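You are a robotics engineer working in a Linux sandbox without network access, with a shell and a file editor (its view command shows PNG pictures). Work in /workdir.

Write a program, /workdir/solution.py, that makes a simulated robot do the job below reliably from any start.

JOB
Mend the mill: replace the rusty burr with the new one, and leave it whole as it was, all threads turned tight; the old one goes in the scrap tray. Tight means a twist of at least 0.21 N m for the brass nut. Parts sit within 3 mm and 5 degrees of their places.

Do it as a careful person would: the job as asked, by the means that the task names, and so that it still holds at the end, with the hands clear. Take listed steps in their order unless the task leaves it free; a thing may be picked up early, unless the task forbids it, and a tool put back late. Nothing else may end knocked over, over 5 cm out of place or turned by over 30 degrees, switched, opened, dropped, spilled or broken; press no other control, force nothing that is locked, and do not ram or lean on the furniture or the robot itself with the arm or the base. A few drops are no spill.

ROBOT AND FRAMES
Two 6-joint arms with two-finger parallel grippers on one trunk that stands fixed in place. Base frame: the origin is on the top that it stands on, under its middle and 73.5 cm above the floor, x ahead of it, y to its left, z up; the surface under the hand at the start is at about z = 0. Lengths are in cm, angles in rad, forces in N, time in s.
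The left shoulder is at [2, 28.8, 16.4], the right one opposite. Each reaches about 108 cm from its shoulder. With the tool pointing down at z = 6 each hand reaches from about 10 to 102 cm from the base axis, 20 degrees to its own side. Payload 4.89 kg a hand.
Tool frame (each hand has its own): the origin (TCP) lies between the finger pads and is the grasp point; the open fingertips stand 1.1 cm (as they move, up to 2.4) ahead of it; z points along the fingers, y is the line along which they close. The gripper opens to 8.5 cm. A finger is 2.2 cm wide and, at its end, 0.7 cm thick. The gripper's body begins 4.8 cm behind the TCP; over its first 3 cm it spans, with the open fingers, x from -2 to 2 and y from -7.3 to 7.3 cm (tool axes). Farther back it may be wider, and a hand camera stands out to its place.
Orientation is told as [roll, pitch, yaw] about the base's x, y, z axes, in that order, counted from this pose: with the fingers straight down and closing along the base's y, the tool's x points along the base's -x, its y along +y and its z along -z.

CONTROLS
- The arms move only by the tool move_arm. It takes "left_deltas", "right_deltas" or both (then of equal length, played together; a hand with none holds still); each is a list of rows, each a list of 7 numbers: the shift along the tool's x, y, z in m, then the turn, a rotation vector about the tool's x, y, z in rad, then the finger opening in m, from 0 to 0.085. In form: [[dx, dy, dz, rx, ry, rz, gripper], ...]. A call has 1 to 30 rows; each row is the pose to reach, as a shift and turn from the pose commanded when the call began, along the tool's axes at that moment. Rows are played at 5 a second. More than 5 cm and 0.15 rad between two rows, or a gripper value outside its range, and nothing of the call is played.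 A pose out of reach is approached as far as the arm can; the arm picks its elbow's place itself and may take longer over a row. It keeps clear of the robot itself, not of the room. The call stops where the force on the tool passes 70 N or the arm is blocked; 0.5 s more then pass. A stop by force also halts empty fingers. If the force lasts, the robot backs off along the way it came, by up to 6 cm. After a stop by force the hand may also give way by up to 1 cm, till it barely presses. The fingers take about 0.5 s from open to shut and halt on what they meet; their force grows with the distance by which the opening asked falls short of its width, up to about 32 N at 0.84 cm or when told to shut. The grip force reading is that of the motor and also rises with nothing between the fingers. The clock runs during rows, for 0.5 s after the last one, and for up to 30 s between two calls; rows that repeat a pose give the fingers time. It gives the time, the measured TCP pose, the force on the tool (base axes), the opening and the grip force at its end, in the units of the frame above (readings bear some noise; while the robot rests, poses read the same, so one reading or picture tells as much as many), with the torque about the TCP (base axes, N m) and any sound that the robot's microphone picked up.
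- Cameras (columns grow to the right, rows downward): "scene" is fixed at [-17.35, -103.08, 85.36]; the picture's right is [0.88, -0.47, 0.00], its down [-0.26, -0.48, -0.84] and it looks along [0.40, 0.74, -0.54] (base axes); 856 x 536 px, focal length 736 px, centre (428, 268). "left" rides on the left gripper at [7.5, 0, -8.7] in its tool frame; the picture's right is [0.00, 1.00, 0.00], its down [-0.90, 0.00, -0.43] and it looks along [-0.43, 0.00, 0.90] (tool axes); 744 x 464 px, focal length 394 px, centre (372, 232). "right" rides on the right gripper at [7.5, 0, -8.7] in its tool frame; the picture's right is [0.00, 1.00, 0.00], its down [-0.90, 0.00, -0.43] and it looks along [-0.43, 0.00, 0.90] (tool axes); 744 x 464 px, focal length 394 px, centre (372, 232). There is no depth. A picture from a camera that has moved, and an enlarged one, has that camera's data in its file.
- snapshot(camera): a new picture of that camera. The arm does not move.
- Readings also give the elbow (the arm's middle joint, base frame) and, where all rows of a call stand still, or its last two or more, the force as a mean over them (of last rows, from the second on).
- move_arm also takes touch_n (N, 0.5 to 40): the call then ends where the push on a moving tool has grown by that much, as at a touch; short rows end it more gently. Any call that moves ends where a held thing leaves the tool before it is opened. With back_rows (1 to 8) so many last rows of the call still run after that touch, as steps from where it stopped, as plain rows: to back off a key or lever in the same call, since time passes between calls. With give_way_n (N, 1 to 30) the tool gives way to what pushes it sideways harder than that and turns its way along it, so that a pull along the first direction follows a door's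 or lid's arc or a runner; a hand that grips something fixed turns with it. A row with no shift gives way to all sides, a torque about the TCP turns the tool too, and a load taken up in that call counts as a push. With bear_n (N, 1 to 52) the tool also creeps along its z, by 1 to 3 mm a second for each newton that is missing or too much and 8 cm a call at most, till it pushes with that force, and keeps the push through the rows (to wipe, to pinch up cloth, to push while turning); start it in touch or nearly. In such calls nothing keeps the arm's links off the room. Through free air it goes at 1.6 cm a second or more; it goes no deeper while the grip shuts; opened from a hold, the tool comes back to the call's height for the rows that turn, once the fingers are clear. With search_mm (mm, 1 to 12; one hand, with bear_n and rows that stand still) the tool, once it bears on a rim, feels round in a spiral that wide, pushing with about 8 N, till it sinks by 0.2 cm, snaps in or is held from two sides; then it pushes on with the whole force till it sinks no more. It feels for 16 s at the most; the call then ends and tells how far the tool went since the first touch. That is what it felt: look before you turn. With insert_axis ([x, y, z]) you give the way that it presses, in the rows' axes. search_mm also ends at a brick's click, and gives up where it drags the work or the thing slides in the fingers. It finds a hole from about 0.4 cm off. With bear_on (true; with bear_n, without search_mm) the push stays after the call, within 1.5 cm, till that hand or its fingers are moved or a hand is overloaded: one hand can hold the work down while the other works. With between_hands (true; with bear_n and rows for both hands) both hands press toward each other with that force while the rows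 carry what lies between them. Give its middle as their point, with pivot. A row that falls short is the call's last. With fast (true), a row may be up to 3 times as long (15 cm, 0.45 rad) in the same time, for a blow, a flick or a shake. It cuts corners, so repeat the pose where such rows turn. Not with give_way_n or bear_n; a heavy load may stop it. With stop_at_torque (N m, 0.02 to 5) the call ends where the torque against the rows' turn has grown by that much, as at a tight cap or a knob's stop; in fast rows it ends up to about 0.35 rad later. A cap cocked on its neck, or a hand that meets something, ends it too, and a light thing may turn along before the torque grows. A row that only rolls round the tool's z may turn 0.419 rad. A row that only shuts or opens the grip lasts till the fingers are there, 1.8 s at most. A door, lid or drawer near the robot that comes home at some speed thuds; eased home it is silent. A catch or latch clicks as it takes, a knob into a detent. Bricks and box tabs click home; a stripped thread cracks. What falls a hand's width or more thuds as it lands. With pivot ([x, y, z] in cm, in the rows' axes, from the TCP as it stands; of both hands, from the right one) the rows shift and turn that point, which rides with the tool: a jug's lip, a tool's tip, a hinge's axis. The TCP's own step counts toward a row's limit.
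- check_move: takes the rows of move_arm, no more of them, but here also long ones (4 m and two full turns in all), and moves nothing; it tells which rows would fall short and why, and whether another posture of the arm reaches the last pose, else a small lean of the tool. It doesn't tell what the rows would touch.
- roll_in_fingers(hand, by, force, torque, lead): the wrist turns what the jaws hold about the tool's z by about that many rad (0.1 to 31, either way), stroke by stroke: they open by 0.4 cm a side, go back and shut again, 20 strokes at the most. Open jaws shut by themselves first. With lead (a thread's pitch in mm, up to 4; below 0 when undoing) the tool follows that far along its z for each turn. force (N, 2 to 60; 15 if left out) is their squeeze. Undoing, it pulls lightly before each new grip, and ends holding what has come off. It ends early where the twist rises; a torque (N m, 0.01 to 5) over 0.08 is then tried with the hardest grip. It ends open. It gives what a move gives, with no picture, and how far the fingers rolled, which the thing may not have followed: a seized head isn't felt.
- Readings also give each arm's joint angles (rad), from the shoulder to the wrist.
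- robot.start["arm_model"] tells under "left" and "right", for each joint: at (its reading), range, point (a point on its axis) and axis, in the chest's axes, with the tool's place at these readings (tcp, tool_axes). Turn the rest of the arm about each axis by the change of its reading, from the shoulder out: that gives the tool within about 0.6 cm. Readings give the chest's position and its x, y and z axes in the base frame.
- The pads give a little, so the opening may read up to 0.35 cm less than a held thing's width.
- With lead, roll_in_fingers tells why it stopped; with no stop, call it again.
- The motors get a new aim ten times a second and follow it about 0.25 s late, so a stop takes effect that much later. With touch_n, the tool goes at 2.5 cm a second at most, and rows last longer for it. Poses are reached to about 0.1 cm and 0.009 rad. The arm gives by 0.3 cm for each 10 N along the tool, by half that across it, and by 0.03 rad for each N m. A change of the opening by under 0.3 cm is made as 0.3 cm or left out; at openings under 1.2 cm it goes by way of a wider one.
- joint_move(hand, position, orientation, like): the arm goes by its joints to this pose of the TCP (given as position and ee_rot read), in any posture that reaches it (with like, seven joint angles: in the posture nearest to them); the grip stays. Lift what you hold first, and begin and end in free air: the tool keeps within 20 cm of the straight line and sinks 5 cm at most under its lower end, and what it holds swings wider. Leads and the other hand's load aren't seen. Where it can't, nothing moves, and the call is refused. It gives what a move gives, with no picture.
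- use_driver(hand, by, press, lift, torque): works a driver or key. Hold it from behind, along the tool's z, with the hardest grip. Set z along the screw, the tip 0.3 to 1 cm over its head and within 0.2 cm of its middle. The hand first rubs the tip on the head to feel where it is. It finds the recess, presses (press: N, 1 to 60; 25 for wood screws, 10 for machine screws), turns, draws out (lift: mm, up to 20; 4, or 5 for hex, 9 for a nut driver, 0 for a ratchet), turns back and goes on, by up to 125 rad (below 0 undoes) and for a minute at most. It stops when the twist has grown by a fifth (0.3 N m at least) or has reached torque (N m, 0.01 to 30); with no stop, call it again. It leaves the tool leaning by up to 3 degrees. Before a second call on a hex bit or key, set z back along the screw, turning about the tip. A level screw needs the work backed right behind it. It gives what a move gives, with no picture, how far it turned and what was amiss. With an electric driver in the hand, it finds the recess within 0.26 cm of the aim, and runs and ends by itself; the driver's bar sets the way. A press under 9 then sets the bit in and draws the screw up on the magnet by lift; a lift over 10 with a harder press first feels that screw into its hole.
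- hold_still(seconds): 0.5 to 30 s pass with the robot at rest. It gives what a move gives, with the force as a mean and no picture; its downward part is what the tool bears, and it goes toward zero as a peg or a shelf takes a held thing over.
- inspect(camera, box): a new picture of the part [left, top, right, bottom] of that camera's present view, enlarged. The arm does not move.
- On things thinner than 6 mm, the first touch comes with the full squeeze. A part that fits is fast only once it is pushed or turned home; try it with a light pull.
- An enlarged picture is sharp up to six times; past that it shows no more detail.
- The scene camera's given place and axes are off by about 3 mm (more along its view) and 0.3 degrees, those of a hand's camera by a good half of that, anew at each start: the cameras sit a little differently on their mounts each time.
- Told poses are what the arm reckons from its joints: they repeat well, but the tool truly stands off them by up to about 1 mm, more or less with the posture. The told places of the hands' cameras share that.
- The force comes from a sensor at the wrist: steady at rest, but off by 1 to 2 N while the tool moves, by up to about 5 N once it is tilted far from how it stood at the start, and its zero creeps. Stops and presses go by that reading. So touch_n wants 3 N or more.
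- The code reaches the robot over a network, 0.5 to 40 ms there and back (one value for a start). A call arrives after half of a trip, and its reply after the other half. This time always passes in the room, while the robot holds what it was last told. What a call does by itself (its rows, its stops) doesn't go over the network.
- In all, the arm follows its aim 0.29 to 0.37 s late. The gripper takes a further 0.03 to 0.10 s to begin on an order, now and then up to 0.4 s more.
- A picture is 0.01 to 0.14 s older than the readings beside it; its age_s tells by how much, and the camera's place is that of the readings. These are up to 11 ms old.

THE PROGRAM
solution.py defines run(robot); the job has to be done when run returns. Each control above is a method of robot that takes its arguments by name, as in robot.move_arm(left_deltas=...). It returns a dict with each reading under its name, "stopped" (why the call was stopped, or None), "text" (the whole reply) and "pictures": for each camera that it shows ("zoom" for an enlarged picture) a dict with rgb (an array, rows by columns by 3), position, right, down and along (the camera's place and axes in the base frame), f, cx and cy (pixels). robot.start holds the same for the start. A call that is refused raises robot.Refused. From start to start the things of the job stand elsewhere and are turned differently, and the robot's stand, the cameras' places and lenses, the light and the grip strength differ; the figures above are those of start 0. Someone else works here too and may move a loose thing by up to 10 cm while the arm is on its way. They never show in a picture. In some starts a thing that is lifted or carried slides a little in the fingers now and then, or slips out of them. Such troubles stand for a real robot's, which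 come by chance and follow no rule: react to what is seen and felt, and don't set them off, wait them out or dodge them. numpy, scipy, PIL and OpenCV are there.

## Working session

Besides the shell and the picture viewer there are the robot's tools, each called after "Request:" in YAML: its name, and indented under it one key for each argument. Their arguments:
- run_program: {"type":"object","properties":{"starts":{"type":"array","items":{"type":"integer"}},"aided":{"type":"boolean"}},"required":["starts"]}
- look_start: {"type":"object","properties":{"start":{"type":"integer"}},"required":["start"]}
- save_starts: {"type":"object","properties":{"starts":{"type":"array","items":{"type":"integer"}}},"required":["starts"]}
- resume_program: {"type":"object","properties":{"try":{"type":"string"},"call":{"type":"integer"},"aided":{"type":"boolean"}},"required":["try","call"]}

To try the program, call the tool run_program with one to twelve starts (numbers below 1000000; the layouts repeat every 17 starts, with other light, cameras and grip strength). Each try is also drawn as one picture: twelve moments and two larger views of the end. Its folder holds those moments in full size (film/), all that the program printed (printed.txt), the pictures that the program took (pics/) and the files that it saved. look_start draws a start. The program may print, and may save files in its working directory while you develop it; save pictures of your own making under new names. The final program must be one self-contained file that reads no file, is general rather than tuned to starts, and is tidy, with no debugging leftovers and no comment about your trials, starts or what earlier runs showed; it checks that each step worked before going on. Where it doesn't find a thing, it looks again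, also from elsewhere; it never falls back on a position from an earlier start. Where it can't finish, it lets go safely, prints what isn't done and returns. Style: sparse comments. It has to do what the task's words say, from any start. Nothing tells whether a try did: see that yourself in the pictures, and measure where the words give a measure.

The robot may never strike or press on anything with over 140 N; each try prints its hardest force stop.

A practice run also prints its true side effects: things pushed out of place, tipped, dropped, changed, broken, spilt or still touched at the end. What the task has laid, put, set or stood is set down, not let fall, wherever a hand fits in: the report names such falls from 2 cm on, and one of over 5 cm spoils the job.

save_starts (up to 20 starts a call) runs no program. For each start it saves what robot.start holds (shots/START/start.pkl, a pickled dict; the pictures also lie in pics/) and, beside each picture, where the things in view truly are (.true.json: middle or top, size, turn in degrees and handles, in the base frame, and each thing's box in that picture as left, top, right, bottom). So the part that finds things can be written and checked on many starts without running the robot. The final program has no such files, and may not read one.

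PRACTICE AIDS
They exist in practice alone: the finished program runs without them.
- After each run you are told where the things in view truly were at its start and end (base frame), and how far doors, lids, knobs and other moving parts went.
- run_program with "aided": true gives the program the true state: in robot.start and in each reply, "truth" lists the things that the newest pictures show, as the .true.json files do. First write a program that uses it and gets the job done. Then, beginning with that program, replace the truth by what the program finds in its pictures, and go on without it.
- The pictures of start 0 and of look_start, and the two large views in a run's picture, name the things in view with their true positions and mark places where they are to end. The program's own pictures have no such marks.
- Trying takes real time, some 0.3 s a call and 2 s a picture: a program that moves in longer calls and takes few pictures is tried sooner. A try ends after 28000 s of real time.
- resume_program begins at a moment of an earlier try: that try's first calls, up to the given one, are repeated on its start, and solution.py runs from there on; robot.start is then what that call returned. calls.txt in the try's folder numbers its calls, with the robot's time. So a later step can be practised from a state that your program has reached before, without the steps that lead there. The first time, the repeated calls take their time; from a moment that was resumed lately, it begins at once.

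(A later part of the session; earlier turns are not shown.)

```bash
cd /workdir; sed -n 1,400p src/d_job.py
```

```text
# ---------------------------------------------------------------- grips

class Grip:
    """The hand's pose in a part's frame. Only a plain grip will do for fitting the part."""

    def __init__(self, pose, width, play=1.9, cost=0.0, plain=True):
        self.pose, self.width, self.cost, self.plain = pose, width, cost, plain
        self.opening = min(width + play, OPEN)


class Faces:
    """Two opposite faces, that far apart along each frame's y, from low to high along its z."""

    def __init__(self, frames, width, low, high):
        self.frames, self.width, self.low, self.high = frames, width, low, high

    def grips(self, pose):
        """Those that the table leaves room for while the part has that pose."""
        reach, length = finger_reach(self.width), self.high - self.low
        contact, bulk = np.linspace(self.low, self.high, 24)[:, None] * UP, hand_bulk(self.width + 0.4, 4.0)
        for frame, (pitch, x) in itertools.product(self.frames, grid(steps(2.6, 0.26), steps(1.0, 0.33))):
            shallow = upright(contact.mean(0), pitch=pitch) @ Pose((x, 0, reach))
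            hand = pose @ frame @ shallow
            if hand.tilt < MAX_TILT:
                across, _, along = shallow.inverse(contact).T
                for depth in np.unique(np.minimum((0.3, 0.8, 1.3, 1.8), hand(bulk)[:, 2].min() / hand.R[2, 2])):
                    bite = length * np.mean((np.abs(across) < 1) & (along + depth > -reach))
                    if bite >= min(0.9, 0.6 * length):
                        yield Grip(frame @ shallow.backed(-depth), self.width, 1.2, abs(x) - 2 * min(bite, 1.5) - depth, False)


def round_about(count, x=0.0, y=0.0):
    return [upright((x, 0, 0), k * 2 * PI / count) @ Pose((0, y, 0)) for k in range(count)]


def both_ways(frames):
    return [frame.spun(a) for frame in frames for a in (0, PI)]


class Part(Body):
    """Heights are of its foot on the mill: at its seat, and where it has to find its way in."""

    def __init__(self, name, shape, colour, seat_z, entry_z, plain, faces):
        super().__init__(name, shape, colour)
        self.seat_z, self.entry_z, self.faces = seat_z, entry_z, faces
        frames, height = plain
        self.grips = [Grip(frame.raised(height), faces[0].width) for frame in frames]
        self.seat_yaw = self.rise = 0.0
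        self.trapped = self.fallen = False
        self.must_stand = colour != RUST

    def best_rest(self, grip):
        """How the part is best laid down from this grip: a cost, and its pose when it or a finger meets the table."""
        ups = np.vstack(self.shape.rests)
        ranks = np.repeat(np.arange(len(self.shape.rests)), [len(rest) for rest in self.shape.rests])
        tilts = np.arccos(np.clip(ups @ grip.pose.R[:, 2], -1, 1))
        own = (self.shape.fine[::7] @ ups.T).min(0)
        gaps = np.maximum(own - (grip.pose(hand_bulk(round(grip.opening, 1), 4.0)) @ ups.T).min(0), 0)
        costs = 40 * ranks * self.must_stand + 3 * tilts ** 2 + 200 * (tilts > MAX_TILT) + np.where(ranks, 15, 100) * gaps
        best = costs.argmin()
        return costs[best], Pose((gaps - own)[best] * UP, standing(ups[best]))


def burr(name, colour):
    return Part(name, BURR, colour, PLATE_Z, SHOULDER_Z, (round_about(8), 8.3), [Faces(round_about(24), 2.98, 3.6, 6.6)])


def upper_parts():
    arm = both_ways([Pose((4.2, 0, 0))])
    return [
        Part("hopper", HOPPER, COPPER, PLATE_Z, 9.95, (both_ways(round_about(2, y=5.33)), 8.33),
             [Faces(both_ways(round_about(16, y=5.33)), 0.57, 5.9, 7.4), Faces(round_about(2), 7.45, 0.2, 2.6)]),
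        Part("crank", CRANK, GREEN, 16.95, 18.3, (arm, 2.5),
             [Faces(arm, 1.58, 0.1, 0.8), Faces(round_about(16, x=9.8), 2.76, 2.4, 3.9)]),
        Part("spacer", SPACER, STEEL, 18.35, STUD_Z, (round_about(8), 2.52), [Faces(round_about(24), 2.85, 0, 0.9)]),
        Part("brass nut", NUT, BRASS, 19.3, STUD_Z, (round_about(8), 2.5), [Faces(round_about(24), 3.08, 0.5, 1.7)])]


# ---------------------------------------------------------------- the job

SURVEYS = [[upright((33, y, 46), 0, 0.3) for y in (-24, -7, 8)],
           [upright((38, 4, 44), 1.3, 0.3), upright((34, -14, 46), -1.3, 0.3), upright((42, -8, 46), 0, 0.1)]]
PECKS = list(zip(np.vstack([np.zeros((3, 3)), 0.09 * directions(PI / 2, 5), 0.18 * directions(PI / 2, 7)]),
                 itertools.cycle((0, 0.07, -0.07))))
HELD = (0.5, 0.1, 0.5, 0.03, 0.15, 0.05)
NUT_LEAD, STROKE = 0.125 / (2 * PI), 5.4
LEAST_TWIST, BEST_TWIST = 0.26, 0.35
GOOD_FIT, CLEAR, MAX_TILT = 0.45, 3.0, 1.08
MAX_TRIES, MAX_MISHAPS = 8, 40


class Job:
    def __init__(self, robot):
        self.robot, self.hand = robot, Hand(robot)
        self.base, self.tray = Body("mill", BASE, GREEN), Body("scrap tray", TRAY, RED)
        self.old_burr, self.new_burr = burr("rusty burr", RUST), burr("new burr", STEEL)
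        self.hopper, self.crank, self.spacer, self.nut = upper = upper_parts()
        self.stack, self.wanted = [self.old_burr, *upper], [self.new_burr, *upper]
        self.bodies = [self.base, self.tray, self.new_burr, *self.stack]
        self.held = self.grip = self.grasp = self.room = None
        self.sure = self.reaching_in = self.calibrated = self.tight = self.verified = False
        self.tries, self.nudges, self.chance, self.way_back = 0, 0, np.random.default_rng(0), []

    # ---- where things are

    def around(self, *left_out):
        return [body for body in self.bodies if body.pose and body not in (self.held, *left_out)]

    def track_held(self):
        if self.held:
            self.held.pose = self.hand.pose @ self.grasp

    def seat(self, part):
        return upright(self.base.pose.p * (1, 1, 0) + (part.seat_z + part.rise) * UP, self.base.pose.yaw + part.seat_yaw)

    def seats(self, part):
        step = 2 * PI if part is self.hopper else max(part.shape.period, PI / 4)
        return [self.seat(part).spun(a) for a in np.arange(0, 2 * PI - 0.01, step)]

    def outward(self, body):
        """The body as it looks; the mill has the round outlines of its parts on it."""
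        if body is not self.base:
            return body
        parts = [(part.shape, part.seat_z * UP) for part in self.stack if part.shape.round]
        edges = [shape.edges[~shape.keyed] + np.r_[lift, np.zeros(9)] for shape, lift in parts]
        solids = [Solid(solid.low + lift, solid.high + lift, solid.radii) for shape, lift in parts
                  for solid in shape.solids if solid.low[0] == -solid.high[0]]
        whole = Body(body.name, Shape([], [BASE.edges, *edges], PI / 2, BASE.solids + solids, [BASE.patch]), GREEN)
        whole.last_seen = body.last_seen
        return whole

    def whole_mill(self):
        """The mill's outline, whatever its colour in this light, and what may hide it."""
        whole = Body("mill", self.outward(self.base).shape, ANY)
        return whole, self.around(self.base, *[part for part in self.stack if part.shape.round])

    def place_mill(self, pose):
        self.base.pose = pose
        for part in self.stack:
            part.pose = self.seat(part)

    def on_shaft(self, part):
        return bool(apart(part.place, self.base.place) < 2.2)

    def is_astray(self, part):
        """Whether the loose part lies on the mill or in the tray, where it does not belong."""
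        points = part.pose(part.shape.bulk)
        return (apart(points, self.base.place).min() < 7.5
                or part is not self.old_burr and apart(points, self.tray.place).min() < 5.5)

    def is_scrapped(self):
        if not (self.tray.pose and self.old_burr.pose) or self.held is self.old_burr:
            return False
        points = (self.tray.pose.inverse @ self.old_burr.pose)(BURR.bulk)
        return np.abs(points[:, :2]).max() < 6.2 and points[:, 2].min() < 1 and np.ptp(points[:, :2], axis=0).max() < 11

    def is_seated(self, part, yaw_slack=0.075):
        seat, period = self.seat(part), part.shape.period
        return (apart(part.pose.p, seat.p) < 0.35 and part.pose.tilt < 0.08
                and abs(part.pose.p[2] - part.seat_z) < (1.1 if part is self.nut else 0.3)
                and (period < 1 or abs(wrap(part.pose.yaw - seat.yaw, period)) < yaw_slack))

    def lose(self, body):
        if body in self.stack:
            self.stack.remove(body)
        for lost in [body] + self.stack * (body is self.base):
            lost.lose()
        return Mishap(f"the {body.name} is not where it was")

    def settle(self, body, pose):
        """Notes where the body was found."""
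        period = body.shape.period
        if body.last_seen and period:
            pose = pose.spun(period * round(wrap(body.last_seen.yaw - pose.yaw) / period))
        if body is self.base:
            return self.place_mill(pose)
        if body is self.spacer and pose.tilt > PI / 2:
            pose = pose.turned(PI * pose.R[:, 0], pose(body.shape.middle))
        body.pose = pose
        if body is not self.tray and self.is_seated(body):
            body.rise = max(0.0, pose.p[2] - body.seat_z) * (body is self.nut)
            self.stack.append(body)

    # ---- looking

    def look(self, points=None):
        view = self.hand.look(points)
        if self.held:
            view.in_front.append((self.held.shape.solids, view.hand @ self.grasp))
        return view

    def overview(self, poses):
        views = []
        for pose in poses:
            if self.room:
                self.travel(pose)
            else:
                self.hand.go(from_state(self.hand.aim).at_height(pose.p[2]), pose, pace=4.0)
            views.append(self.look())
        return views

    def look_round(self, point, height, points=None, yaws=None):
        hand, views, middle = self.hand, [], arm_yaw(point)
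        hand.opening = hand.opening if self.held else OPEN
        self.room.furnish(self.around())
        turns = np.sort(wrap(yaws - middle)) if yaws is not None else np.array([-2.0, 0, 2.0])
        for yaw in middle + turns[::1 if hand.aim[5] < middle else -1]:
            poses = [upright(point + height * UP - back * heading(yaw + a), yaw + a)
                     for back in (5, 0, 10) for a in (0, 0.4, -0.4)]
            poses = [pose.at_height(self.room.clear_height(pose, self.bulk(), CLEAR)) for pose in poses]
            pose = next((pose for pose in poses if wrist_turn(pose) < WRIST_RANGE and hand.reaches(pose)), None)
            if pose:
                try:
                    self.travel(pose)
                    views.append(self.look(points))
                except Mishap as mishap:
                    self.recover(mishap)
        return views

    def survey(self):
        views = []
        for poses in SURVEYS:
            views += self.overview(poses)
            for body in [body for body in (self.base, self.tray, self.new_burr) if not body.pose]:
                sought, others = self.outward(body), self.around(body)
                for guess in distinct(views, sought, scan(views, sought, [UP], busy_tiles(views)), others, 0.2)[:3]:
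                    share, pose = match(views, sought, spins(body.shape, guess.at_height(0), 0.2), 0.8, 0.2, others)
                    if share > 0.3 and not body.pose:
                        self.settle(body, pose)
                if body is self.base and body.pose:
                    turns = spins(CRANK, self.crank.pose, 0.4)
                    _, pose = match(views, self.crank, turns, 0.4, 0.2, self.around(self.crank))
                    self.crank.pose, self.crank.seat_yaw = pose, pose.yaw - body.pose.yaw
            if all(body.pose for body in self.bodies):
                self.room = Room(views, self.around())
                return
        raise Mishap("not found: " + ", ".join(body.name for body in self.bodies if not body.pose))

    def calibrate(self):
        """Views from all round the mill give its pose, its pins' line and the camera's true mount."""
        views = self.look_round(self.base.pose.p, 29, yaws=self.base.pose.yaw + np.arange(4) * PI / 2)
        if len(views) < 3:
            raise Mishap("the mill cannot be seen from enough sides")
        bodies = base, hopper, crank, nut = self.base, self.hopper, self.crank, self.nut
        for reaches in ((0.5, 0.3, 0.15), (0.15, 0.08, 0.05, 0.04)):
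            items = [(body.shape, body.pose, RESTING if body is base else SEATED) for body in bodies]
            shares, poses = zip(*fit(views, items, self.around(*bodies), reaches, calibrate=True))
            base.pose, hopper.pose, crank.pose, nut.pose = poses
            ears = [upright(hopper.pose.p, base.pose.yaw + a) for a in (0, PI / 2)]
            _, hopper.pose = match(views, hopper, ears, 0.2, 0.1, self.around(hopper), SEATED)
            _, nut.pose = match(views, nut, spins(NUT, nut.pose, 0.05), 0.2, 0.07, self.around(nut))
        if min(shares[:3]) < 0.35:
            self.hand.mount_error[:], self.room = 0, None
            raise self.lose(base)
        pose = base.pose.spun(PI / 2 * round(wrap(hopper.pose.yaw - base.pose.yaw) / (PI / 2)))
        for part in (self.old_burr, self.new_burr, crank, self.spacer):
            part.seat_yaw = crank.pose.yaw - pose.yaw
        self.place_mill(pose)
        self.calibrated = True

    def guesses(self, views, body):
        """Likely poses of a lost body: on the shaft, on table that was bare, then on or among other things."""
        shape, others, last = body.shape, self.around(body), body.last_seen(body.shape.middle)
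        spots, tiles = (sorted((p for p in places if is_roomy(p, 15) and not self.room.is_cluttered(p)), key=lambda p: apart(p, last))
                        for places in (self.room.strange_spots(views, others), busy_tiles(views)))
        under, resting = others * isinstance(body, Part), resting_ups(shape)
        near_mill = isinstance(body, Part) and apart(last, self.base.place) < 12

        def rounds():
            if near_mill:
                seat = self.seat(body)
                shifts = grid(steps(0.4, 0.2), steps(0.4, 0.2), np.arange(body.seat_z, STUD_Z, 0.3) - seat.p[2])
                yield search(views, shape, spins(shape, seat, 0.4), shifts, 0.4, others, rough=shape.round), 0.4, 1
            for spot in spots[:3]:
                yield scan(views, body, resting, [spot], under), 0.1, 1
            found = scan(views, body, resting, tiles[:9], under)
            yield found, 0.4, 2
            if isinstance(body, Part):
                found += scan(views, body, leaning_ups(shape), [self.base.place] if near_mill else tiles[:2], under)
                yield found, 0.35, 2
            yield found + scan(views, body, resting, tiles[9:24], under), 0.2, 2

        tried = []
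        for found, least, count in rounds():
            fresh = [pose for pose in distinct(views, body, found, others, least)
                     if all(np.linalg.norm(pose(shape.middle) - middle) > 2 for middle in tried)]
            for pose in fresh[:count]:
                tried.append(pose(shape.middle))
                yield pose

    def confirm(self, body, guess):
        """Looks at the guess from close by. Returns the body's pose, or None."""
        shape, others, middle = body.shape, self.around(body), guess(body.shape.middle)
        self.bodies.append(Body("guess", shape, body.colour, guess))
        try:
            views = self.look_round(middle, 11 + shape.extent, middle + (shape.extent + 1.5) * directions(PI / 2, 8))
        finally:
            self.bodies.pop()
        merit, pose = locate(views, body, guess, others, isinstance(body, Part)) if len(views) > 1 else (0, None)
        return pose if merit > 0.48 else None

    def find(self, body):
        sought, last = self.outward(body), body.last_seen(body.shape.middle) * (1, 1, 0)
        for poses in (None, *SURVEYS):
            views = self.overview(poses) if poses else self.look_round(last, 33)
            if not poses and len(views) > 1 and isinstance(body, Part) and apart(last, self.base.place) < 12:
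                whole, others = self.whole_mill()
                if search(views, whole.shape, [self.base.pose], NO_SHIFT, 0.2, others, balance=1.0)[0][0] < 0.2:
                    raise self.lose(self.base)
            for guess in self.guesses(views, sought) if views else ():
                pose = self.confirm(sought, guess)
                if pose:
                    return self.settle(body, pose)
        if body not in (self.spacer, self.nut) or self.hopper not in self.stack:
            raise Unfinished(f"the {body.name} cannot be found")
        body.trapped = True

    def check_mill(self):
        base, (whole, others) = self.base, self.whole_mill()
        view = self.look(base.pose(whole.shape.edges[:, :3]))
        stayed, moved = (match([view], whole, [base.pose], reach, 0.1, others) for reach in (0, 0.8))
        share, pose = moved if moved[0] > 1.15 * stayed[0] else stayed
        if share < GOOD_FIT - 0.05:
            raise self.lose(base)
        if apart(pose.p, base.pose.p) < 0.2:
            pose = upright((pose.p + base.pose.p) / 2, base.pose.yaw + wrap(pose.yaw - base.pose.yaw) / 2)
        self.place_mill(pose)

    def check_resting(self, body):
        """Makes sure that the body is where it is thought to be, and notes its exact pose."""
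        seated, shape = body in self.stack, body.shape
        if seated:
            self.check_mill()
        view = self.look(body.middle + 1.2 * (body.pose(shape.bulk) - body.middle))
        turns = steps(min(shape.period / 2, (0.3 if seated else 1.2) / shape.radius), 0.15 / shape.radius)
        share, body.pose = match([view], body, [body.pose.spun(a) for a in turns], 1.0, 0.12, self.around(body))
        if share < GOOD_FIT or seated and not self.is_seated(body, 0.075 if body is self.crank else 0.2):
            raise self.lose(body)

    def check_grasp(self):
        """Measures how the held part sits in the fingers. Returns whether it sits well enough to be fitted."""
        part, hand = self.held, self.hand
        if hand.width < self.grip.width / 2:
            raise Mishap(f"the {part.name} has left the fingers")
        view = hand.look((hand.pose @ self.grasp)(part.shape.bulk))
        view.hand, view.in_front = Pose(), [(finger_solids(hand.width), Pose())]
        found, pads = [], Pose((0, 0, 0.5 - finger_reach(hand.width)))
        for slide, swing, step in ((0.25, 0.05, 0.08), (1.6, 0.6, 0.16)):
            lever = np.linalg.norm((pads.inverse @ self.grasp)(part.shape.bulk), axis=1).max()
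            guesses = [pads @ upright(pitch=a) @ pads.inverse @ self.grasp for a in steps(swing, min(0.1, 2 * step / lever))]
            shifts = grid(steps(slide, step), steps(0.15, step), steps(slide, step))
            pose = search([view], part.shape, guesses, shifts, step, rough=part is self.nut)[0][1]
            guesses = [pose.spun(a) for a in steps(0.2, 0.05)] if part is self.nut else [pose]
            pose = search([view], part.shape, guesses, grid(*[steps(0.15, 0.05)] * 3), 0.05)[0][1]
            found += fit([view], [(part.shape, pose, HELD)])
            if found[0][0] > 0.65:
                break
        share, pose = max(found, key=lambda item: item[0])
        self.sure = share > 0.5 and abs(hand.width - self.grip.width) < 0.4
        if self.sure:
            self.grasp = pose
        return self.sure and self.grip.plain and self.grasp.tilt < 0.3

    # ---- getting about

    def bulk(self, opening=None):
        points = hand_bulk(round(opening or max(self.hand.width, self.hand.opening), 1))
        return np.vstack([points, self.grasp(self.held.shape.bulk[::3])]) if self.held else points

    def travel(self, goal):
        """Over whatever is in the way, and no higher than that takes."""
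        hand, bulk = self.hand, self.bulk()
        margin = CLEAR + 3 * bool(self.held and not self.sure)
        self.room.furnish(self.around())
        low = min(hand.aim[2], goal.p[2])
        start = to_state(from_state(hand.aim).at_height(low))
        way = np.vstack([start, between(start, to_state(goal.at_height(low)), 1.5)])
        needed = np.array([self.room.clear_height(from_state(state), bulk, margin) for state in way])
        needed[[0, -1]] = np.maximum(needed[[0, -1]], [hand.aim[2], goal.p[2]])
        heights = (needed - 2 * apart(way[:, None, :3], way[:, :3])).max(1)
        way[:, 2] = np.minimum(np.maximum.accumulate(heights), np.maximum.accumulate(heights[::-1])[::-1])
        corners = np.r_[True, np.abs(np.diff(way[:, 2], 2)) > 1e-3, True]
        poses = [from_state(state) for state in way[corners]]
        self.way_back = poses[way[corners, 2].argmax():][::-1]
        hand.go(*poses, goal, pace=3.4)

    def best_pose(self, poses, costs, bulk_of, allowed=lambda i: True):
        """The index of the hand pose within reach that best trades its cost against clearance, or None."""
        costs = costs + 2 * (self.tries - 1) * self.chance.random(len(poses))
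        queue, missed = sorted((cost, False, i) for i, cost in enumerate(costs)), []
        while queue and len(missed) < 30:
            cost, judged, i = heapq.heappop(queue)
            pose = poses[i]
            if not judged:
                if wrist_turn(pose) < WRIST_RANGE and allowed(i):
                    cost += 0.3 * wrist_turn(pose) + self.room.risk(pose, bulk_of(i))
                    heapq.heappush(queue, (cost, True, i))
            elif not any(apart(pose.p, other.p) < 3 and np.abs(pose.R - other.R).max() < 0.25 for other in missed):
```

```bash
cd /workdir; sed -n 400,770p src/d_job.py
```

```text
            elif not any(apart(pose.p, other.p) < 3 and np.abs(pose.R - other.R).max() < 0.25 for other in missed):
                if self.hand.reaches(pose.at_height(max(pose.p[2] + 8, self.hand.aim[2])), pose.backed(9), pose):
                    return i
                missed.append(pose)

    # ---- taking and leaving parts

    def choose_grip(self, part):
        seated, others = part in self.stack, self.around(part)
        self.room.furnish(self.around(part, *(self.stack + [self.base]) * self.on_shaft(part)))

        def cost(grip):
            pose = part.pose @ grip.pose
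            if not grip.plain:
                return grip.cost + 3 * pose.tilt ** 2 + part.best_rest(grip)[0]
            return min(0.5 * abs(to_state(seat @ grip.pose)[5] - to_state(pose)[5])
                       + 20 * (wrist_turn(seat @ grip.pose) > WRIST_RANGE) for seat in self.seats(part))

        def fits(grip):
            pose, own = part.pose @ grip.pose, [part] * (not grip.plain)
            return seated or not (overlap(pose(hand_bulk(grip.opening, 0.4)), others + own)
                                  or own and overlap(pose(hand_bulk(grip.width + 0.4, 0.4)), own)
                                  or any(overlap(pose.backed(d)(hand_bulk(grip.opening, 0.9)), others + own)
                                         for d in np.arange(1.5, 13, 1.5)))

        for family in (part.grips, (grip for faces in part.faces for grip in faces.grips(part.pose))):
            grips = [grip for grip in family if (part.pose @ grip.pose).tilt < MAX_TILT]
            choice = self.best_pose([part.pose @ grip.pose for grip in grips], np.array([cost(grip) for grip in grips]),
                                    lambda i: hand_bulk(grips[i].opening), lambda i: fits(grips[i]))
            if choice is not None:
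                return grips[choice]
        if part is self.old_burr and self.is_scrapped():
            part.fallen = False
        else:
            part.trapped = self.hopper in self.stack and apart(part.middle, self.base.place) < 18 and not seated
        raise Mishap(f"the {part.name} cannot be taken hold of")

    def standoff(self, part, hand):
        return max(3.0, max(part.top, STUD_Z * self.on_shaft(part)) + 3.5 - hand.p[2])

    def approach(self, part):
        """Brings the open fingers round the part."""
        hand, self.grip = self.hand, self.choose_grip(part)
        goal, hand.opening = part.pose @ self.grip.pose, self.grip.opening
        standoff = self.standoff(part, goal)
        self.travel(goal.backed(standoff + 3.5))
        self.check_resting(part)
        goal = part.pose @ self.grip.pose
        hand.align(goal.backed(standoff), 0.1)
        self.reaching_in = True
        if hand.feel(-standoff * goal.R[:, 2]) and np.linalg.norm(hand.pose.p - goal.p) > 0.35:
            raise self.lose(part)

    def pinch(self, part):
        self.hand.grip(0)
        if abs(self.hand.width - self.grip.width) > 0.4:
            raise self.lose(part)

    def lift(self):
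        hand, part = self.hand, self.held
        self.track_held()
        if self.on_shaft(part):
            shift = max(0.1, STUD_Z + 3 - part.pose(part.shape.bulk)[:, 2].min()) * UP
        else:
            shift = 3 * hand.pose.R[:, 2] / hand.pose.R[2, 2]
        start = hand.aim[2]
        if hand.feel(shift, push=18, pace=1.0):
            hand.descend(start, 10)
            self.held = None
            raise self.lose(part)

    def take(self, part):
        """Returns whether the part then sits well enough to be fitted."""
        self.approach(part)
        if part is self.nut and part in self.stack:
            self.unscrew()
        else:
            self.pinch(part)
        self.held, self.grasp, part.rise = part, self.grip.pose.inverse, 0.0
        self.stack = [other for other in self.stack if other is not part]
        self.tight &= part is not self.nut
        self.lift()
        self.reaching_in = False
        return self.check_grasp()

    def release(self, part, pose):
        hand, part.pose, part.fallen, self.held = self.hand, pose, False, None
        hand.grip(self.grip.opening)
        hand.go(from_state(hand.aim).backed(self.standoff(part, hand.pose) + 3.5), pace=2.0, rest=2)

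    def set_down(self, target):
        part, hand = self.held, self.hand
        self.travel(target.raised(2.0 if self.sure else 4.0) @ self.grasp.inverse)
        self.check_grasp()
        goal = target @ self.grasp.inverse
        if self.sure:
            hand.go(goal.raised(1.2))
        if not hand.descend(goal.p[2] - (1.5 if self.sure else 3)) or self.sure and hand.state[2] > goal.p[2] + 0.8:
            self.room.avoid(target(part.shape.bulk))
            raise Mishap(f"the {part.name} did not come down where it should")
        self.release(part, target)
        if target.tilt > 0.01 or not self.sure:
            raise self.lose(part)
        self.check_resting(part)

    def levelled(self, part):
        """The held part as it is best laid down, with its middle over the origin."""
        _, level = part.best_rest(Grip(self.grasp.inverse, self.grip.width, 1.2))
        return level.shifted(level(part.shape.middle) * (-1, -1, 0))

    def lay_aside(self, part):
        """Sets the held part down on bare table near the mill: well within reach, and off the burrs' ways."""
        self.track_held()
        room, level = self.room, self.levelled(part)
        room.furnish(self.around() + [Body("scrap", BURR, RUST, Pose(self.tray.place))])
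        places = grid(np.arange(18, 54, 2), np.arange(-34, 30, 2), [0])
        places = places[places[:, 1] < 0.6 * places[:, 0]]
        ways = np.vstack([np.linspace(self.base.place, body.place, 12) for body in (self.tray, self.new_burr)])
        shortfalls = (part.shape.radius + 4 - apart(places[:, None], ways).min(1),
                      places[:, 1] - 0.6 * places[:, 0] + 8, 30 - apart(places[:, :2], ARM_BASE), 21 - places[:, 0])
        place_costs = (0.15 * apart(places, self.base.place) + 0.1 * apart(places, part.middle)
                       + 0.3 * np.maximum(shortfalls, 0).sum(0))
        spots, costs = [], []
        for yaw in part.pose.yaw + np.arange(8) * PI / 4:
            spot = upright(yaw=yaw) @ level
            free = room.bare_margins(spot(part.shape.bulk[::5]) + places[:, None]) > 3
            next_grip = np.outer((10, 16, 22), unit(spot.R[:, 2] + UP)) + places[:, None]
            cramp = np.maximum(8 - room.distance[room.index(next_grip)], 0).sum(1) * (level.tilt > 0.01)
            swing = abs(to_state(spot.shifted(part.middle) @ self.grasp.inverse)[5] - self.hand.aim[5])
            spots += [spot.shifted(place) for place in places[free]]
            costs += list((place_costs + cramp + 0.6 * swing)[free])
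        bulk = self.bulk(self.grip.opening)
        choice = self.best_pose([spot @ self.grasp.inverse for spot in spots], np.array(costs), lambda i: bulk)
        if choice is None:
            raise Mishap(f"there is no room for the {part.name}")
        self.set_down(spots[choice])

    def best_place(self, places, bias=0.0):
        """The index of the place for the held part that takes the least turn of the wrist."""
        poses, bulk = [place @ self.grasp.inverse for place in places], self.bulk(self.grip.opening)
        yaws = np.array([to_state(pose)[5] for pose in poses])
        choice = self.best_pose(poses, 0.6 * np.abs(yaws - self.hand.aim[5]) - bias * yaws, lambda i: bulk)
        if choice is None:
            raise Mishap(f"the place for the {self.held.name} is out of reach")
        return choice

    def scrap(self, part):
        """Stands the burr in the tray or, if it is held crosswise, lays it along a diagonal."""
        self.take(part)
        if not self.sure:
            return
        self.room.furnish(self.around(self.tray))
        level = self.levelled(part)
        x, y, _ = level.R[:, 2]
        places = [upright(0.4 * UP, (k + 0.5) * PI / 2 - np.arctan2(y, x)) @ level.shifted((0.7 * x, 0.7 * y, 0))
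                  for k in range(4)]
        place = places[self.best_place([self.tray.pose @ place for place in places])]
        self.travel((self.tray.pose @ place).raised(5.5) @ self.grasp.inverse)
        self.check_resting(self.tray)
        self.set_down(self.tray.pose @ place)

    def mount(self, part):
        hand = self.hand
        if not self.take(part):
            return
        self.room.furnish(self.around(self.base, *self.stack))
        choice = self.best_place(self.seats(part), bias=1.5 * (part is self.nut))

        def goal(z, yaw=0.0):
            return self.seats(part)[choice].at_height(z).spun(yaw) @ self.grasp.inverse

        def foot():
            return (hand.pose @ self.grasp).p[2]

        self.travel(goal(STUD_Z + 3))
        self.check_mill()
        if not self.check_grasp():
            raise Mishap(f"the {part.name} has shifted in the fingers")
        if part.entry_z < STUD_Z:
            hand.align(goal(STUD_Z + 1), 0.1)
            if hand.descend(goal(part.entry_z + 0.6).p[2]):
                raise Mishap(f"the {part.name} met something")
        for shift, yaw in PECKS:
            hand.align(goal(part.entry_z + 0.6, yaw).shifted(shift))
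            hand.descend(goal(part.seat_z - 0.5).p[2], 6)
            if foot() < part.entry_z - (0.3 if part is self.nut else 0.7):
                break
            hand.feel(0.6 * UP, push=10)
        if part is self.new_burr and foot() > part.seat_z + 0.2:
            hand.descend(goal(part.seat_z - 0.5).p[2], 16)
        if foot() > part.seat_z + (1.1 if part is self.nut else 0.3):
            raise Mishap(f"the {part.name} does not go home")
        self.stack.append(part)
        if part is self.crank and yaw:
            hand.go(goal(foot() + 0.15), pace=0.3)
        if part is self.nut:
            part.rise = foot() - part.seat_z
            self.drive_nut()
        self.release(part, self.seat(part))
        self.check_resting(part)

    # ---- the nut

    def regrip_nut(self, yaw):
        hand = self.hand
        hand.grip(self.grip.opening)
        hand.spin(yaw)
        hand.align(upright(self.seat(self.nut).p + self.grip.pose.p, yaw), 0.07)
        self.pinch(self.nut)

    def unscrew(self):
        """Turns the nut by strokes until a light pull lifts it."""
        hand, middle = self.hand, arm_yaw(self.base.pose.p)
        for _ in range(11):
            self.regrip_nut(middle - STROKE / 2)
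            hand.go(from_state(hand.aim).raised(0.2), rest=0)
            start = hand.aim[5]
            hand.spin(middle + STROKE / 2, stop_at_torque=0.3 if self.nut.rise else 1.0)
            self.nut.rise = min(self.nut.rise + NUT_LEAD * (hand.aim[5] - start), 0.9)
            if not hand.feel(0.8 * UP, pace=0.15):
                return
        raise Mishap("the nut does not come off")

    def drive_nut(self):
        """One stroke. Returns whether the nut came tight. Less will do while the pads keep riding over its flutes."""
        hand, start, last = self.hand, self.hand.aim[5], arm_yaw(self.base.pose.p) - STROKE / 2
        hand.go(from_state(hand.aim).raised(-0.08), rest=0)
        missing = BEST_TWIST
        while hand.aim[5] > last + 0.01 and missing > 0:
            stopped = hand.spin(max(last, hand.aim[5] - STROKE / 2), pace=0.1, stop_at_torque=0.12)
            for _ in range(10 * (stopped or hand.reading["right_torque"][2] > 0.12)):
                missing = max(BEST_TWIST - 0.01 * max(self.nudges - 7, 0), LEAST_TWIST) - hand.twist()
                if missing <= 0 or hand.aim[5] < last - 0.15:
                    break
                hand.spin(hand.aim[5] - np.clip(0.8 * missing, 0.05, 0.12))
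                self.nudges += 1
        self.nut.rise = max(0.0, self.nut.rise - NUT_LEAD * (start - hand.aim[5]))
        return missing <= 0

    def tighten(self, nut):
        self.approach(nut)
        self.nudges = 0
        for _ in range(10):
            self.regrip_nut(arm_yaw(self.base.pose.p) + STROKE / 2)
            if self.drive_nut():
                break
        else:
            raise Mishap("the nut does not come tight")
        self.release(nut, self.seat(nut))
        if nut.rise > 0.3:
            return self.take(nut)
        self.check_resting(nut)
        self.tight = True

    # ---- the order of work

    def verify(self):
        for bodies in ((self.old_burr, self.tray), (self.crank,)):
            self.look_round(bodies[0].middle, 17, yaws=np.array([arm_yaw(bodies[0].middle)]))
            for body in bodies:
                self.check_resting(body)
        self.verified = True

    def next_step(self):
        loose = [body for body in self.bodies if isinstance(body, Part) and body not in self.stack]
        trapped = [part for part in loose if part.trapped]
        lost = [body for body in self.bodies if not body.pose and body not in trapped]
        coming = self.wanted[len(self.stack):][:1] if self.stack == self.wanted[:len(self.stack)] else None
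        if not self.room:
            return self.survey,
        if not self.calibrated:
            return self.calibrate,
        if lost:
            return self.find, lost[0]
        if self.held:
            return self.lay_aside, self.held
        if trapped and self.hopper in self.stack:
            return self.take, self.stack[-1]
        if trapped:
            trapped[0].trapped = False
            trapped[0].lose()
            return self.find, trapped[0]
        strays = [part for part in loose if self.is_astray(part) and [part] != coming]
        if strays or coming is None or any(part.fallen for part in self.stack):
            part = (strays or self.stack)[-1]
            return self.scrap if part is self.old_burr else self.take, part
        if not self.is_scrapped() or self.old_burr.fallen:
            return self.scrap, self.old_burr
        if coming:
            return self.mount, coming[0]
        if not self.tight:
            return self.tighten, self.nut
        if not self.verified:
            return self.verify,

    def recover(self, mishap):
        """Frees the hand."""
        hand = self.hand
        hand.call("hold_still", seconds=1.0)
        self.track_held()
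        if self.held and (self.held in self.stack or hand.width < self.grip.width / 2):
            self.held.fallen = self.held not in self.stack
            self.lose(self.held)
            self.held = None
        if not self.held:
            hand.grip(max(hand.opening, hand.width + 1.2))
        if str(mishap) == OUT_OF_REACH and self.way_back:
            nearest = np.argmin([np.linalg.norm(pose.p - hand.pose.p) for pose in self.way_back])
            way, self.way_back = self.way_back[nearest:], []
            return hand.go(*way)
        if self.held:
            self.lift()
        elif hand.aim[2] < 27:
            hand.feel(6 * (hand.pose.R[:, 2] if self.reaching_in else UP), push=15, pace=1.0)
        self.reaching_in = False
        if not all(body.pose for body in self.bodies):
            hand.go(from_state(hand.aim).at_height(max(hand.aim[2], 33 if self.held else 28)))

    def work(self):
        tries, trouble = {}, None
        while True:
            try:
                if trouble:
                    self.recover(trouble)
                step = self.next_step()
                if not step:
                    return
                self.tries = tries[step] = tries.get(step, 0) + 1
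                if self.tries > MAX_TRIES:
                    raise Unfinished(trouble or "a step does not take")
                trouble = None
                step[0](*step[1:])
            except (Mishap, self.robot.Refused) as mishap:
                tries[None] = tries.get(None, 0) + 1
                if tries[None] > MAX_MISHAPS:
                    raise Unfinished(mishap)
                trouble = mishap

    def withdraw(self):
        """Sets down what is still held, and takes the hand clear."""
        hand = self.hand
        for step in (lambda: self.lay_aside(self.held), lambda: hand.descend(0.0)):
            with suppress(Mishap, self.robot.Refused):
                if self.held:
                    step()
        with suppress(Mishap, self.robot.Refused):
            hand.grip(max(hand.opening, hand.width + 1.5))
            hand.feel(max(0.1, 38 - hand.aim[2]) * UP, push=20, pace=1.0)

    def undone(self):
        missing = [f"the {part.name} is not fitted" for part in self.wanted if part not in self.stack]
        return (missing + ["the rusty burr is not in the tray"] * (not self.is_scrapped())
                + ["the nut is not tightened on the new burr"] * (not self.tight))


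def run(robot):
    job = Job(robot)
    park_left(robot)
    try:
        job.work()
    except Unfinished as reason:
        print(f"Not done, as {reason}:", "; ".join(job.undone()) or "the last check")
    finally:
        job.withdraw()
```

```bash
cd /workdir; cat dev/harness.py; cat dev/ed.py; cat dev/log.sh dev/ev.sh
```

```text
# ================= dev harness
import time as _time, pickle as _pickle, traceback as _tb, os as _os
exec_draw=1
def overlay(view, bodies, others=(), size=(595,371), text=''):
    im=np.clip(view.rgb,0,255).astype(np.uint8).copy()
    for shape,pose in bodies:
        pts,n=view.outline(shape,pose,list(others)+[(s.solids,p) for s,p in bodies if p is not pose])
        if not len(pts): continue
        px=view.project(pose(pts)); sc=view.scale(pose(shape.middle)); off=view.edge_offsets(px,n,max(2.5,.04*sc))
        good=np.abs(np.nan_to_num(off,nan=99))<2*np.hypot(.6,.015*sc)
        for q,g in zip(px,good): cv2.circle(im,(int(round(q[0]*8)),int(round(q[1]*8))),14 if sc>20 else 7,(0,255,0) if g else (255,0,255),-1,cv2.LINE_AA,3)
    im=cv2.resize(im,size,interpolation=cv2.INTER_AREA)
    cv2.putText(im,text,(3,14),cv2.FONT_HERSHEY_SIMPLEX,.45,(255,255,0),1,cv2.LINE_AA)
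    return im
def sheet(ims,path,cols=3):
    ims=list(ims)
    while len(ims)%cols: ims.append(ims[0]*0)
    cv2.imwrite(path,np.vstack([np.hstack(ims[i:i+cols]) for i in range(0,len(ims),cols)])[...,::-1])
_TRUE={}; _IMS=[]; _N=[0]; _J=[None]; _DEPTH=[0]
_NAMES={'mill':'mill base','hopper':'mill hopper','crank':'mill crank'}
def _f(v,n=2): return '['+' '.join('%.*f'%(n,x) for x in v)+']'
_LOG=open('log.txt','w',buffering=1)
def _log(*a): print('%4d'%_N[0],' '*_DEPTH[0],*a,file=_LOG)
class _Robot:
    def __init__(s,r): s._r=r; s.start=r.start; s.Refused=r.Refused
    def __getattr__(s,n):
        def call(**kw):
            o=getattr(s._r,n)(**kw); _N[0]+=1
            if o.get('truth'):
                _TRUE.clear(); _TRUE.update({t['name']:t for t in o['truth']})
            snd=[l for l in o['text'].split('\n') if any(w in l for w in ('sound','heard','microphone','out of reach'))]
            if n=='roll_in_fingers' or 'search_mm' in kw or 'bear_n' in kw:
                _log(n,{k:v for k,v in kw.items() if 'delt' not in k},' | '.join(l for l in o['text'].split('\n') if not any(x in l for x in ('chest','elbow','joint','left_'))).replace('right_',''))
            elif n=='check_move':
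                if 'fall short' in o['text']: _log('check',len(kw['right_deltas']),o['text'][27:200])
            elif 'torque grew' in (o.get('stopped') or ''): _log('torque stop',o['right_torque'])
            elif o.get('stopped') or snd:
                _log('stop:',(o.get('stopped') or '')[:90].replace('the force on the tool changed by as much as was asked','TOUCH'),snd or '',o.get('right_position'),'F',o.get('right_contact_force'),'w',o.get('right_gripper_width'))
            return o
        return call
def _truth(name):
    t=_TRUE.get(_NAMES.get(name,name))
    return 'TRUE %s y%s t%s z%s'%(t['centre'][:2],t['yaw'],t['tilt'],t['foot_top_z'][0]) if t else ''
_fit=fit
_FITS=[]
def fit(views,items,others=(),*a,**k):
    r=_fit(views,items,others,*a,**k); _FITS.append((views,items,[(o.shape.solids,o.pose) for o in others],r)); del _FITS[:-40]; return r
def _show(name,hand=None,pick=-1):
    views,items,others,r=_FITS[pick]
    q,p=r[0]; w=hand@p if hand else p
    _log('%s q%.2f %s y%.1f t%.1f'%(name,q,_f(w(items[0][0].middle) if w.tilt>.2 else w.p),np.degrees(w.yaw),np.degrees(w.tilt)),('grasp %s rpy%s'%(_f(p.p),_f(Rotation.from_matrix(p.R).as_euler('xyz',degrees=True),1)) if hand else ''),_truth(name),'#%d'%len(_IMS))
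    _IMS.append(overlay(views[-1],[(it[0],x[1]) for it,x in zip(items,r)],others,(446,278),'#%d %s %.2f'%(len(_IMS),name,q)))
def _wrap(cls,name,before=None,after=None,always=False):
    if not hasattr(cls,name): return
    f=getattr(cls,name)
    def g(self,*a,**k):
        if before: before(self,*a,**k)
        if always: _FITS.clear()
        try: r=f(self,*a,**k)
        except Exception as e:
            if always and _FITS and not getattr(e,'_seen',0):
                try: after(self,None,*a,**k)
                except Exception: pass
            if not getattr(e,'_seen',0): _log('!!',name,type(e).__name__,e); e._seen=1
            raise
        if after: after(self,r,*a,**k)
        return r
    setattr(cls,name,g)
def _head(name): return lambda j,*a,**k:_log('==',name,*[getattr(x,'name','') for x in a],'t=%.0f'%j.hand.reading['time'],'try %d'%j.tries if j.tries>1 else '')
for _n in ('survey','calibrate','take','lay_aside','scrap','mount','tighten','recover','find','verify','withdraw'): _wrap(Job,_n,_head(_n))
def _best(): return int(np.argmax([f[3][0][0] for f in _FITS]))
_wrap(Job,'check_mill',after=lambda j,r,*a,**k:_show('mill',None,_best()),always=True)
_wrap(Job,'check_resting',after=lambda j,r,b,**k:_show(b.name),always=True)
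def _best(): return int(np.argmax([f[3][0][0] for f in _FITS]))
_wrap(Job,'check_grasp',after=lambda j,r,**k:_show(j.held.name,j.hand.pose,_best()),always=True)
def _plain(v): return dict(rgb=v.rgb.astype(np.uint8),f=v.f,cx=v.centre[0]+.5,cy=v.centre[1]+.5,p=v.hand.p,R=v.hand.R,w=v.opening,err=v.mount_error.copy())
_vi=View.__init__
def _vinit(v,picture,hand,opening,e): _vi(v,picture,hand,opening,e); v.opening=opening
View.__init__=_vinit
_LAST=[None]
def _lr(j,r,*a,**k): _LAST[0]=r
_wrap(Job,'look_round',after=_lr)
def _dump(j,kind,views,body,**more):
    P=lambda p:p and (p.p,p.R)
    _pickle.dump(dict(views=[_plain(v) for v in views],name=body.name,last=P(body.last_seen),bodies={b.name:P(b.pose) for b in j.bodies},stack=[b.name for b in j.stack],seat_yaw={b.name:b.seat_yaw for b in j.bodies[2:]},truth=_TRUE.get(_NAMES.get(body.name,body.name)),**more),open('%s_%d.pkl'%(kind,_N[0]),'wb'))
_wrap(Job,'guesses',before=lambda j,views,b:_dump(j,'wide',views,b))
def _cf(j,r,b,g):
    _log('guess',_f(g(b.shape.middle),1),'t%.0f'%np.degrees(g.tilt),'->','ok' if r else 'no','cpu %.0f'%_time.process_time())
    _dump(j,'close',_LAST[0],b,guess=(g.p,g.R))
    if _FITS: _show(b.name,None,_best() if not r else next((i for i,f in enumerate(_FITS) if f[3][0][1] is r),-1))
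_wrap(Job,'confirm',after=_cf,always=True)
_wrap(Job,'choose_grip',after=lambda j,g,b:g.plain or _log('spare grip',_f(g.pose.p),'w',g.width,'tilt in part %.0f world %.0f'%(np.degrees(g.pose.tilt),np.degrees((b.pose@g.pose).tilt)),'rest %.1f t%.0f z%.1f'%(b.best_rest(g)[0],np.degrees(b.best_rest(g)[1].tilt),b.best_rest(g)[1](b.shape.fine)[:,2].min())))
_wrap(Job,'calibrate',after=lambda j,r:_log('mount',_f(j.hand.mount_error[:3],3),_f(j.hand.mount_error[3:]*1e3,1),_f([x[0] for x in [f for f in _FITS if len(f[3])>1][-1][3]]),_f(j.base.pose.p),'yaw %.1f crank %.1f'%(np.degrees(j.base.pose.yaw),np.degrees(j.crank.pose.yaw)),_truth('mill')))
_wrap(Hand,'align',after=lambda h,r,p,*a:_log('align miss mm',_f((h.state-to_state(p))[:3]*10,1),'mrad',_f((h.state-to_state(p))[3:]*1e3,0)))
_wrap(Hand,'grip',after=lambda h,r,o:o==0 and _log('grip w',h.width,'F',h.force))
_wrap(Hand,'twist',after=lambda h,r:_log('twist %.3f yaw %.3f'%(r,h.state[5]),h.reading['right_position'],'F',h.reading['right_contact_force'],'w',h.width,'g',h.reading['right_grasp_force'],'rise %.2f'%_J[0].nut.rise,(h.call('inspect',camera='right',box=[300,200,444,290]) and _truth('brass nut')) if _TRUE else ''))
for _n in ('set_down','approach','lift','travel','unscrew','pinch','best_place','work'): _wrap(Job,_n)
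_ns=Job.next_step
def _next(j):
    r,hr=j.robot,j.hand.robot; j.robot=j.hand.robot=None
    rd=j.hand.reading; j.hand.reading={k:v for k,v in rd.items() if k.startswith(('right_','time'))}
    import io
    class Pk(_pickle.Pickler):
        def persistent_id(s,o):
            for n in ('BASE','BURR','HOPPER','CRANK','SPACER','NUT','TRAY'):
                if o is globals()[n]: return n
            if isinstance(o,type) and globals().get(o.__name__) is o: return o.__name__
    try:
        d=j.room and j.room.distance
        if j.room: j.room.distance=None
        with open('state_%d.pk'%_N[0],'wb') as f: Pk(f).dump(j.__dict__)
    except Exception as e: _log('nopickle',e)
    if j.room: j.room.distance=d
    j.robot,j.hand.robot,j.hand.reading=r,hr,rd
    return _ns(j)
Job.next_step=_next
BREAKAWAY=False
def _breakaway(j,n=9):
    h=j.hand; j.regrip_nut(h.aim[5]-0.3 if h.aim[5]>1.5 else h.aim[5])
    _log('BREAKAWAY')
    for k in range(n): h.twist(); h.spin(h.aim[5]+0.07)
    h.twist()
if BREAKAWAY:
    _ve=Job.verify
    def _ve2(j): _ve(j); j.approach(j.nut); _breakaway(j)
    Job.verify=_ve2
INJECT=0
_tv=Job.travel
_RNG=[None]; _DROPS=[0]
def _travel(j,goal):
    if _RNG[0] is None: _RNG[0]=np.random.default_rng(int(j.robot.start['pictures']['right']['rgb'].sum())%100000)
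    g=_RNG[0]; h=j.hand
    if not(j.held and j.sure and j.grip.plain and _DROPS[0]<MAXDROPS and g.random()<INJECT and apart(goal.p,h.aim[:3])>8): return _tv(j,goal)
    _DROPS[0]+=1
    pl=h.play
    def play(states,rest=0,**o):
        k=int(g.integers(2,len(states)+1)); n=min(k,24)
        h.play=pl
        if k>n: pl(states[:k-n])
        part=list(states[k-n:k])+list(states[k:k+3])
        rows=as_rows(h.aim,part,h.opening)
        for r in rows[n-1:]: r[6]=min(j.grip.width+1.2,8.5)/100
        o=h.call('move_arm',right_deltas=rows); h.aim=part[-1] if not o['stopped'] else h.state
        _log('INJECTED drop of',j.held.name,'at',_f(states[k-1][:3],1))
        h.grip(0)
        return 'the held thing left the tool'
    h.play=play
    try: return _tv(j,goal)
    finally: h.__dict__.pop('play',None)
Job.travel=_travel
MAXDROPS=3
LIMIT=170
_init=Job.__init__
def _i(j,r):
    _J[0]=j
    if r.start['time']<5: return _init(j,r)
    import glob
    class Un(_pickle.Unpickler):
        def persistent_load(s,n): return globals()[n]
    t=r.start['time']; best=None
    for f in glob.glob('/workdir/runs/*/calls.txt'):
        for l in open(f):
            w=l.split()
            if len(w)>2 and w[0].isdigit() and abs(float(w[1])-t)<.25 and _os.path.exists(f[:-9]+'state_%s.pk'%w[0]):
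                try: d=Un(open(f[:-9]+'state_%s.pk'%w[0],'rb')).load()
                except Exception: continue
                e=np.abs(np.subtract(d['hand'].reading['right_position'],r.start['right_position'])).max()
                if best is None or e<best[0]: best=e,f,int(w[0]),d
    e,f,n,d=best; _N[0]=n+1; _log('RESUMED',f,n,e)
    r.start['pictures']=r._r.snapshot(camera='right')['pictures']; _init(j,r)
    by={b.name:b for b in j.bodies}
    for b in d['bodies']:
        for k in ('pose','last_seen','seat_yaw','rise','trapped','fallen'):
            if hasattr(b,k): setattr(by[b.name],k,getattr(b,k))
    j.stack=[by[b.name] for b in d['stack']]; j.held=d['held'] and by[d['held'].name]
    for k in ('grip','grasp','room','sure','calibrated','tight','verified'): setattr(j,k,d[k])
    j.room.furnish(j.around())
    j.hand.aim,j.hand.opening=d['hand'].aim,d['hand'].opening; j.hand.mount_error[:]=d['hand'].mount_error
    globals()['park_left']=lambda r:None
    ns=Job.next_step
    def limited(j):
        if _N[0]>n+LIMIT and not j.held: raise Unfinished('LIMIT')
        return ns(j)
    Job.next_step=limited
Job.__init__=_i
_run=run
def run(robot):
    t=_time.time()
    try: _run(_Robot(robot))
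    except Exception: _log('CRASH',_tb.format_exc()[-900:].replace('\n',' / '))
    j=_J[0]
    _log('end; tight %s t=%.0f real %.0f s, cpu %.0f s'%(j.tight,j.hand.reading['time'],_time.time()-t,_time.process_time()))
    for k in range(0,len(_IMS),16): sheet(_IMS[k:k+16],'fits%d.jpg'%(k//16),4)
import sys
class F:
    def __init__(s,p): s.p='/workdir/'+p; s.s=open(s.p).read()
    def rep(s,a,b):
        assert a in s.s, a
        s.s=s.s.replace(a,b); open(s.p,'w').write(s.s)
    def between(s,a,b,new):
        i=s.s.index(a); k=s.s.index(b,i); s.s=s.s[:i]+new+s.s[k:]; open(s.p,'w').write(s.s)
A,B,C,D,H=[F(p) for p in ('src/a_vision.py','src/b_hand.py','src/c_room.py','src/d_job.py','dev/harness.py')]
#!/bin/bash
# log.sh RUN [grep -v pattern]
grep -v -e '^  File' -e '^    ' -e '~~^' /workdir/runs/$1/log.txt | grep -v -e "${2:-zzzz}" > /dev/null
grep -E '^ *[0-9]+ ' /workdir/runs/$1/log.txt | grep -v -E "${2:-zzzz}" | sed -e 's/stopped in row [0-9]* (right hand): //; s/, / /g; s/np.float64//g; s/the force on the tool changed by as much as was.*F/TOUCH F/; s/  */ /g' | cut -c1-${3:-170}
#!/bin/bash
# events only: ev.sh RUN [from] [to] [width]
/workdir/dev/log.sh $1 'align|twist|check [0-9]' 400 | awk -v a=${2:-0} -v b=${3:-99999} '$1>=a && $1<=b' | awk '/guess/{g=1;print;next} g{g=0;print;next} /!!|INJ|left the|spare|CRASH|end;/{print}' | grep -v 'Mishap the held thing' | sed -e 's/; the commanded pose is now th[e]*//; s/rest ((\([0-9.]\{4\}\).*/rest \1/; s/Mishap //; s/stop: the held thing left the tool/SLIP/' | uniq -f1 -c | sed -e 's/^ *1 //' | cut -c1-${4:-125}
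```

```bash
cd /workdir; dev/log.sh 032_start33 'align' 170 | awk '$1>=430' | head -70; cat runs/032_start33/printed.txt | tail -5
```

```text
 435 grip w 3.04 F [-0.9 0.8 2.5]
 442 grip w 3.17 F [-0.4 0.3 -0.4]
 449 grip w 3.08 F [-2.6 2. -0.4]
 451 torque stop [-0.08 -0.1 -0.11]
 456 twist -0.010 yaw 3.429 [33.26 8.69 21.72] F [-0.2 -0.5 -1.1] w 3.04 g 34.8 rise 0.00 TRUE [33.2 8.7] y-58.0 t0 z19.3
 462 twist 0.060 yaw 3.308 [33.26 8.69 21.72] F [-0.2 -0.3 0.1] w 3.04 g 35.3 rise 0.00 TRUE [33.2 8.7] y-64.0 t0 z19.3
 468 twist 0.062 yaw 3.184 [33.26 8.69 21.71] F [-0.6 -0.3 -0.7] w 3.01 g 34.7 rise 0.00 TRUE [33.2 8.7] y-70.0 t0 z19.3
 474 twist 0.195 yaw 3.071 [33.25 8.69 21.71] F [-0.8 -0.3 -0.1] w 3.04 g 35.1 rise 0.00 TRUE [33.2 8.7] y-75.0 t0 z19.3
 480 twist 0.338 yaw 2.950 [33.24 8.69 21.71] F [-1.3 -0.5 1.6] w 3.04 g 34.7 rise 0.00 TRUE [33.2 8.7] y-80.0 t0 z19.3
 486 twist 0.310 yaw 2.905 [33.24 8.69 21.71] F [0.6 1.8 -0.8] w 3.08 g 34.7 rise 0.00 TRUE [33.2 8.7] y-82.0 t0 z19.3
 492 twist 0.302 yaw 2.849 [33.23 8.69 21.7] F [-1.7 -1.9 1.5] w 3.11 g 34.6 rise 0.00 TRUE [33.2 8.7] y-82.0 t0 z19.3
 498 twist 0.228 yaw 2.802 [33.23 8.7 21.69] F [0.6 1.3 -1.3] w 3.11 g 34.3 rise 0.00 TRUE [33.2 8.7] y-83.0 t0 z19.3
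 504 twist 0.215 yaw 2.701 [33.22 8.7 21.68] F [0.1 1.5 -0.1] w 3.17 g 34.8 rise 0.00 TRUE [33.2 8.7] y-83.0 t0 z19.3
 510 twist 0.132 yaw 2.598 [33.27 8.67 21.67] F [0.3 -3.0 1.4] w 3.17 g 34.7 rise 0.00 TRUE [33.2 8.7] y-83.0 t0 z19.3
 512 torque stop [0.04 0.08 -0.44]
 517 twist -0.210 yaw 2.324 [33.26 8.68 21.68] F [1.8 1.8 -0.7] w 3.01 g 35.2 rise 0.00 TRUE [33.2 8.7] y-83.0 t0 z19.3
 523 twist 0.255 yaw 2.212 [33.24 8.7 21.67] F [1.9 0.8 -0.7] w 3.08 g 34.5 rise 0.00 TRUE [33.2 8.7] y-83.0 t0 z19.3
 529 twist 0.255 yaw 2.162 [33.23 8.71 21.67] F [-0.7 -0.5 0.6] w 3.11 g 35.6 rise 0.00 TRUE [33.2 8.7] y-84.0 t0 z19.3
 535 twist 0.247 yaw 2.111 [33.23 8.72 21.66] F [1.2 1.8 -1.0] w 3.11 g 35.4 rise 0.00 TRUE [33.2 8.7] y-84.0 t0 z19.3
 541 twist 0.213 yaw 2.062 [33.2 8.71 21.68] F [-1.8 -1.4 0.8] w 3.17 g 34.8 rise 0.00 TRUE [33.2 8.7] y-84.0 t0 z19.3
 547 twist 0.140 yaw 2.004 [33.2 8.72 21.67] F [-0.4 0.2 -0.1] w 3.17 g 35.0 rise 0.00 TRUE [33.2 8.7] y-84.0 t0 z19.3
 553 twist 0.065 yaw 1.898 [33.21 8.73 21.67] F [0.3 1.1 0.1] w 3.17 g 34.5 rise 0.00 TRUE [33.2 8.7] y-84.0 t0 z19.3
 559 twist -0.080 yaw 1.771 [33.21 8.73 21.68] F [-0.4 0.1 -0.9] w 3.08 g 34.6 rise 0.00 TRUE [33.2 8.7] y-84.0 t0 z19.3
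 565 twist 0.140 yaw 1.662 [33.22 8.73 21.66] F [2.3 1.5 -0.6] w 3.01 g 34.7 rise 0.00 TRUE [33.2 8.7] y-85.0 t0 z19.3
 571 twist 0.275 yaw 1.570 [33.23 8.7 21.68] F [-1.7 1.2 -0.6] w 3.08 g 34.7 rise 0.00 TRUE [33.2 8.7] y-85.0 t0 z19.3
 574 mill q0.82 [33.28 8.59 0.01] y-111.9 t0.0 TRUE [33.2 8.7] y-112.0 t0 z0.0 #28
 575 brass nut q0.76 [33.29 8.62 19.30] y-118.9 t0.0 TRUE [33.2 8.7] y-85.0 t0 z19.3 #29
 575 !! work Unfinished LIMIT
 575 == withdraw t=958 
 577 end; tight True t=964 real 805 s cpu 10 s
Not done, as LIMIT: the last check
```

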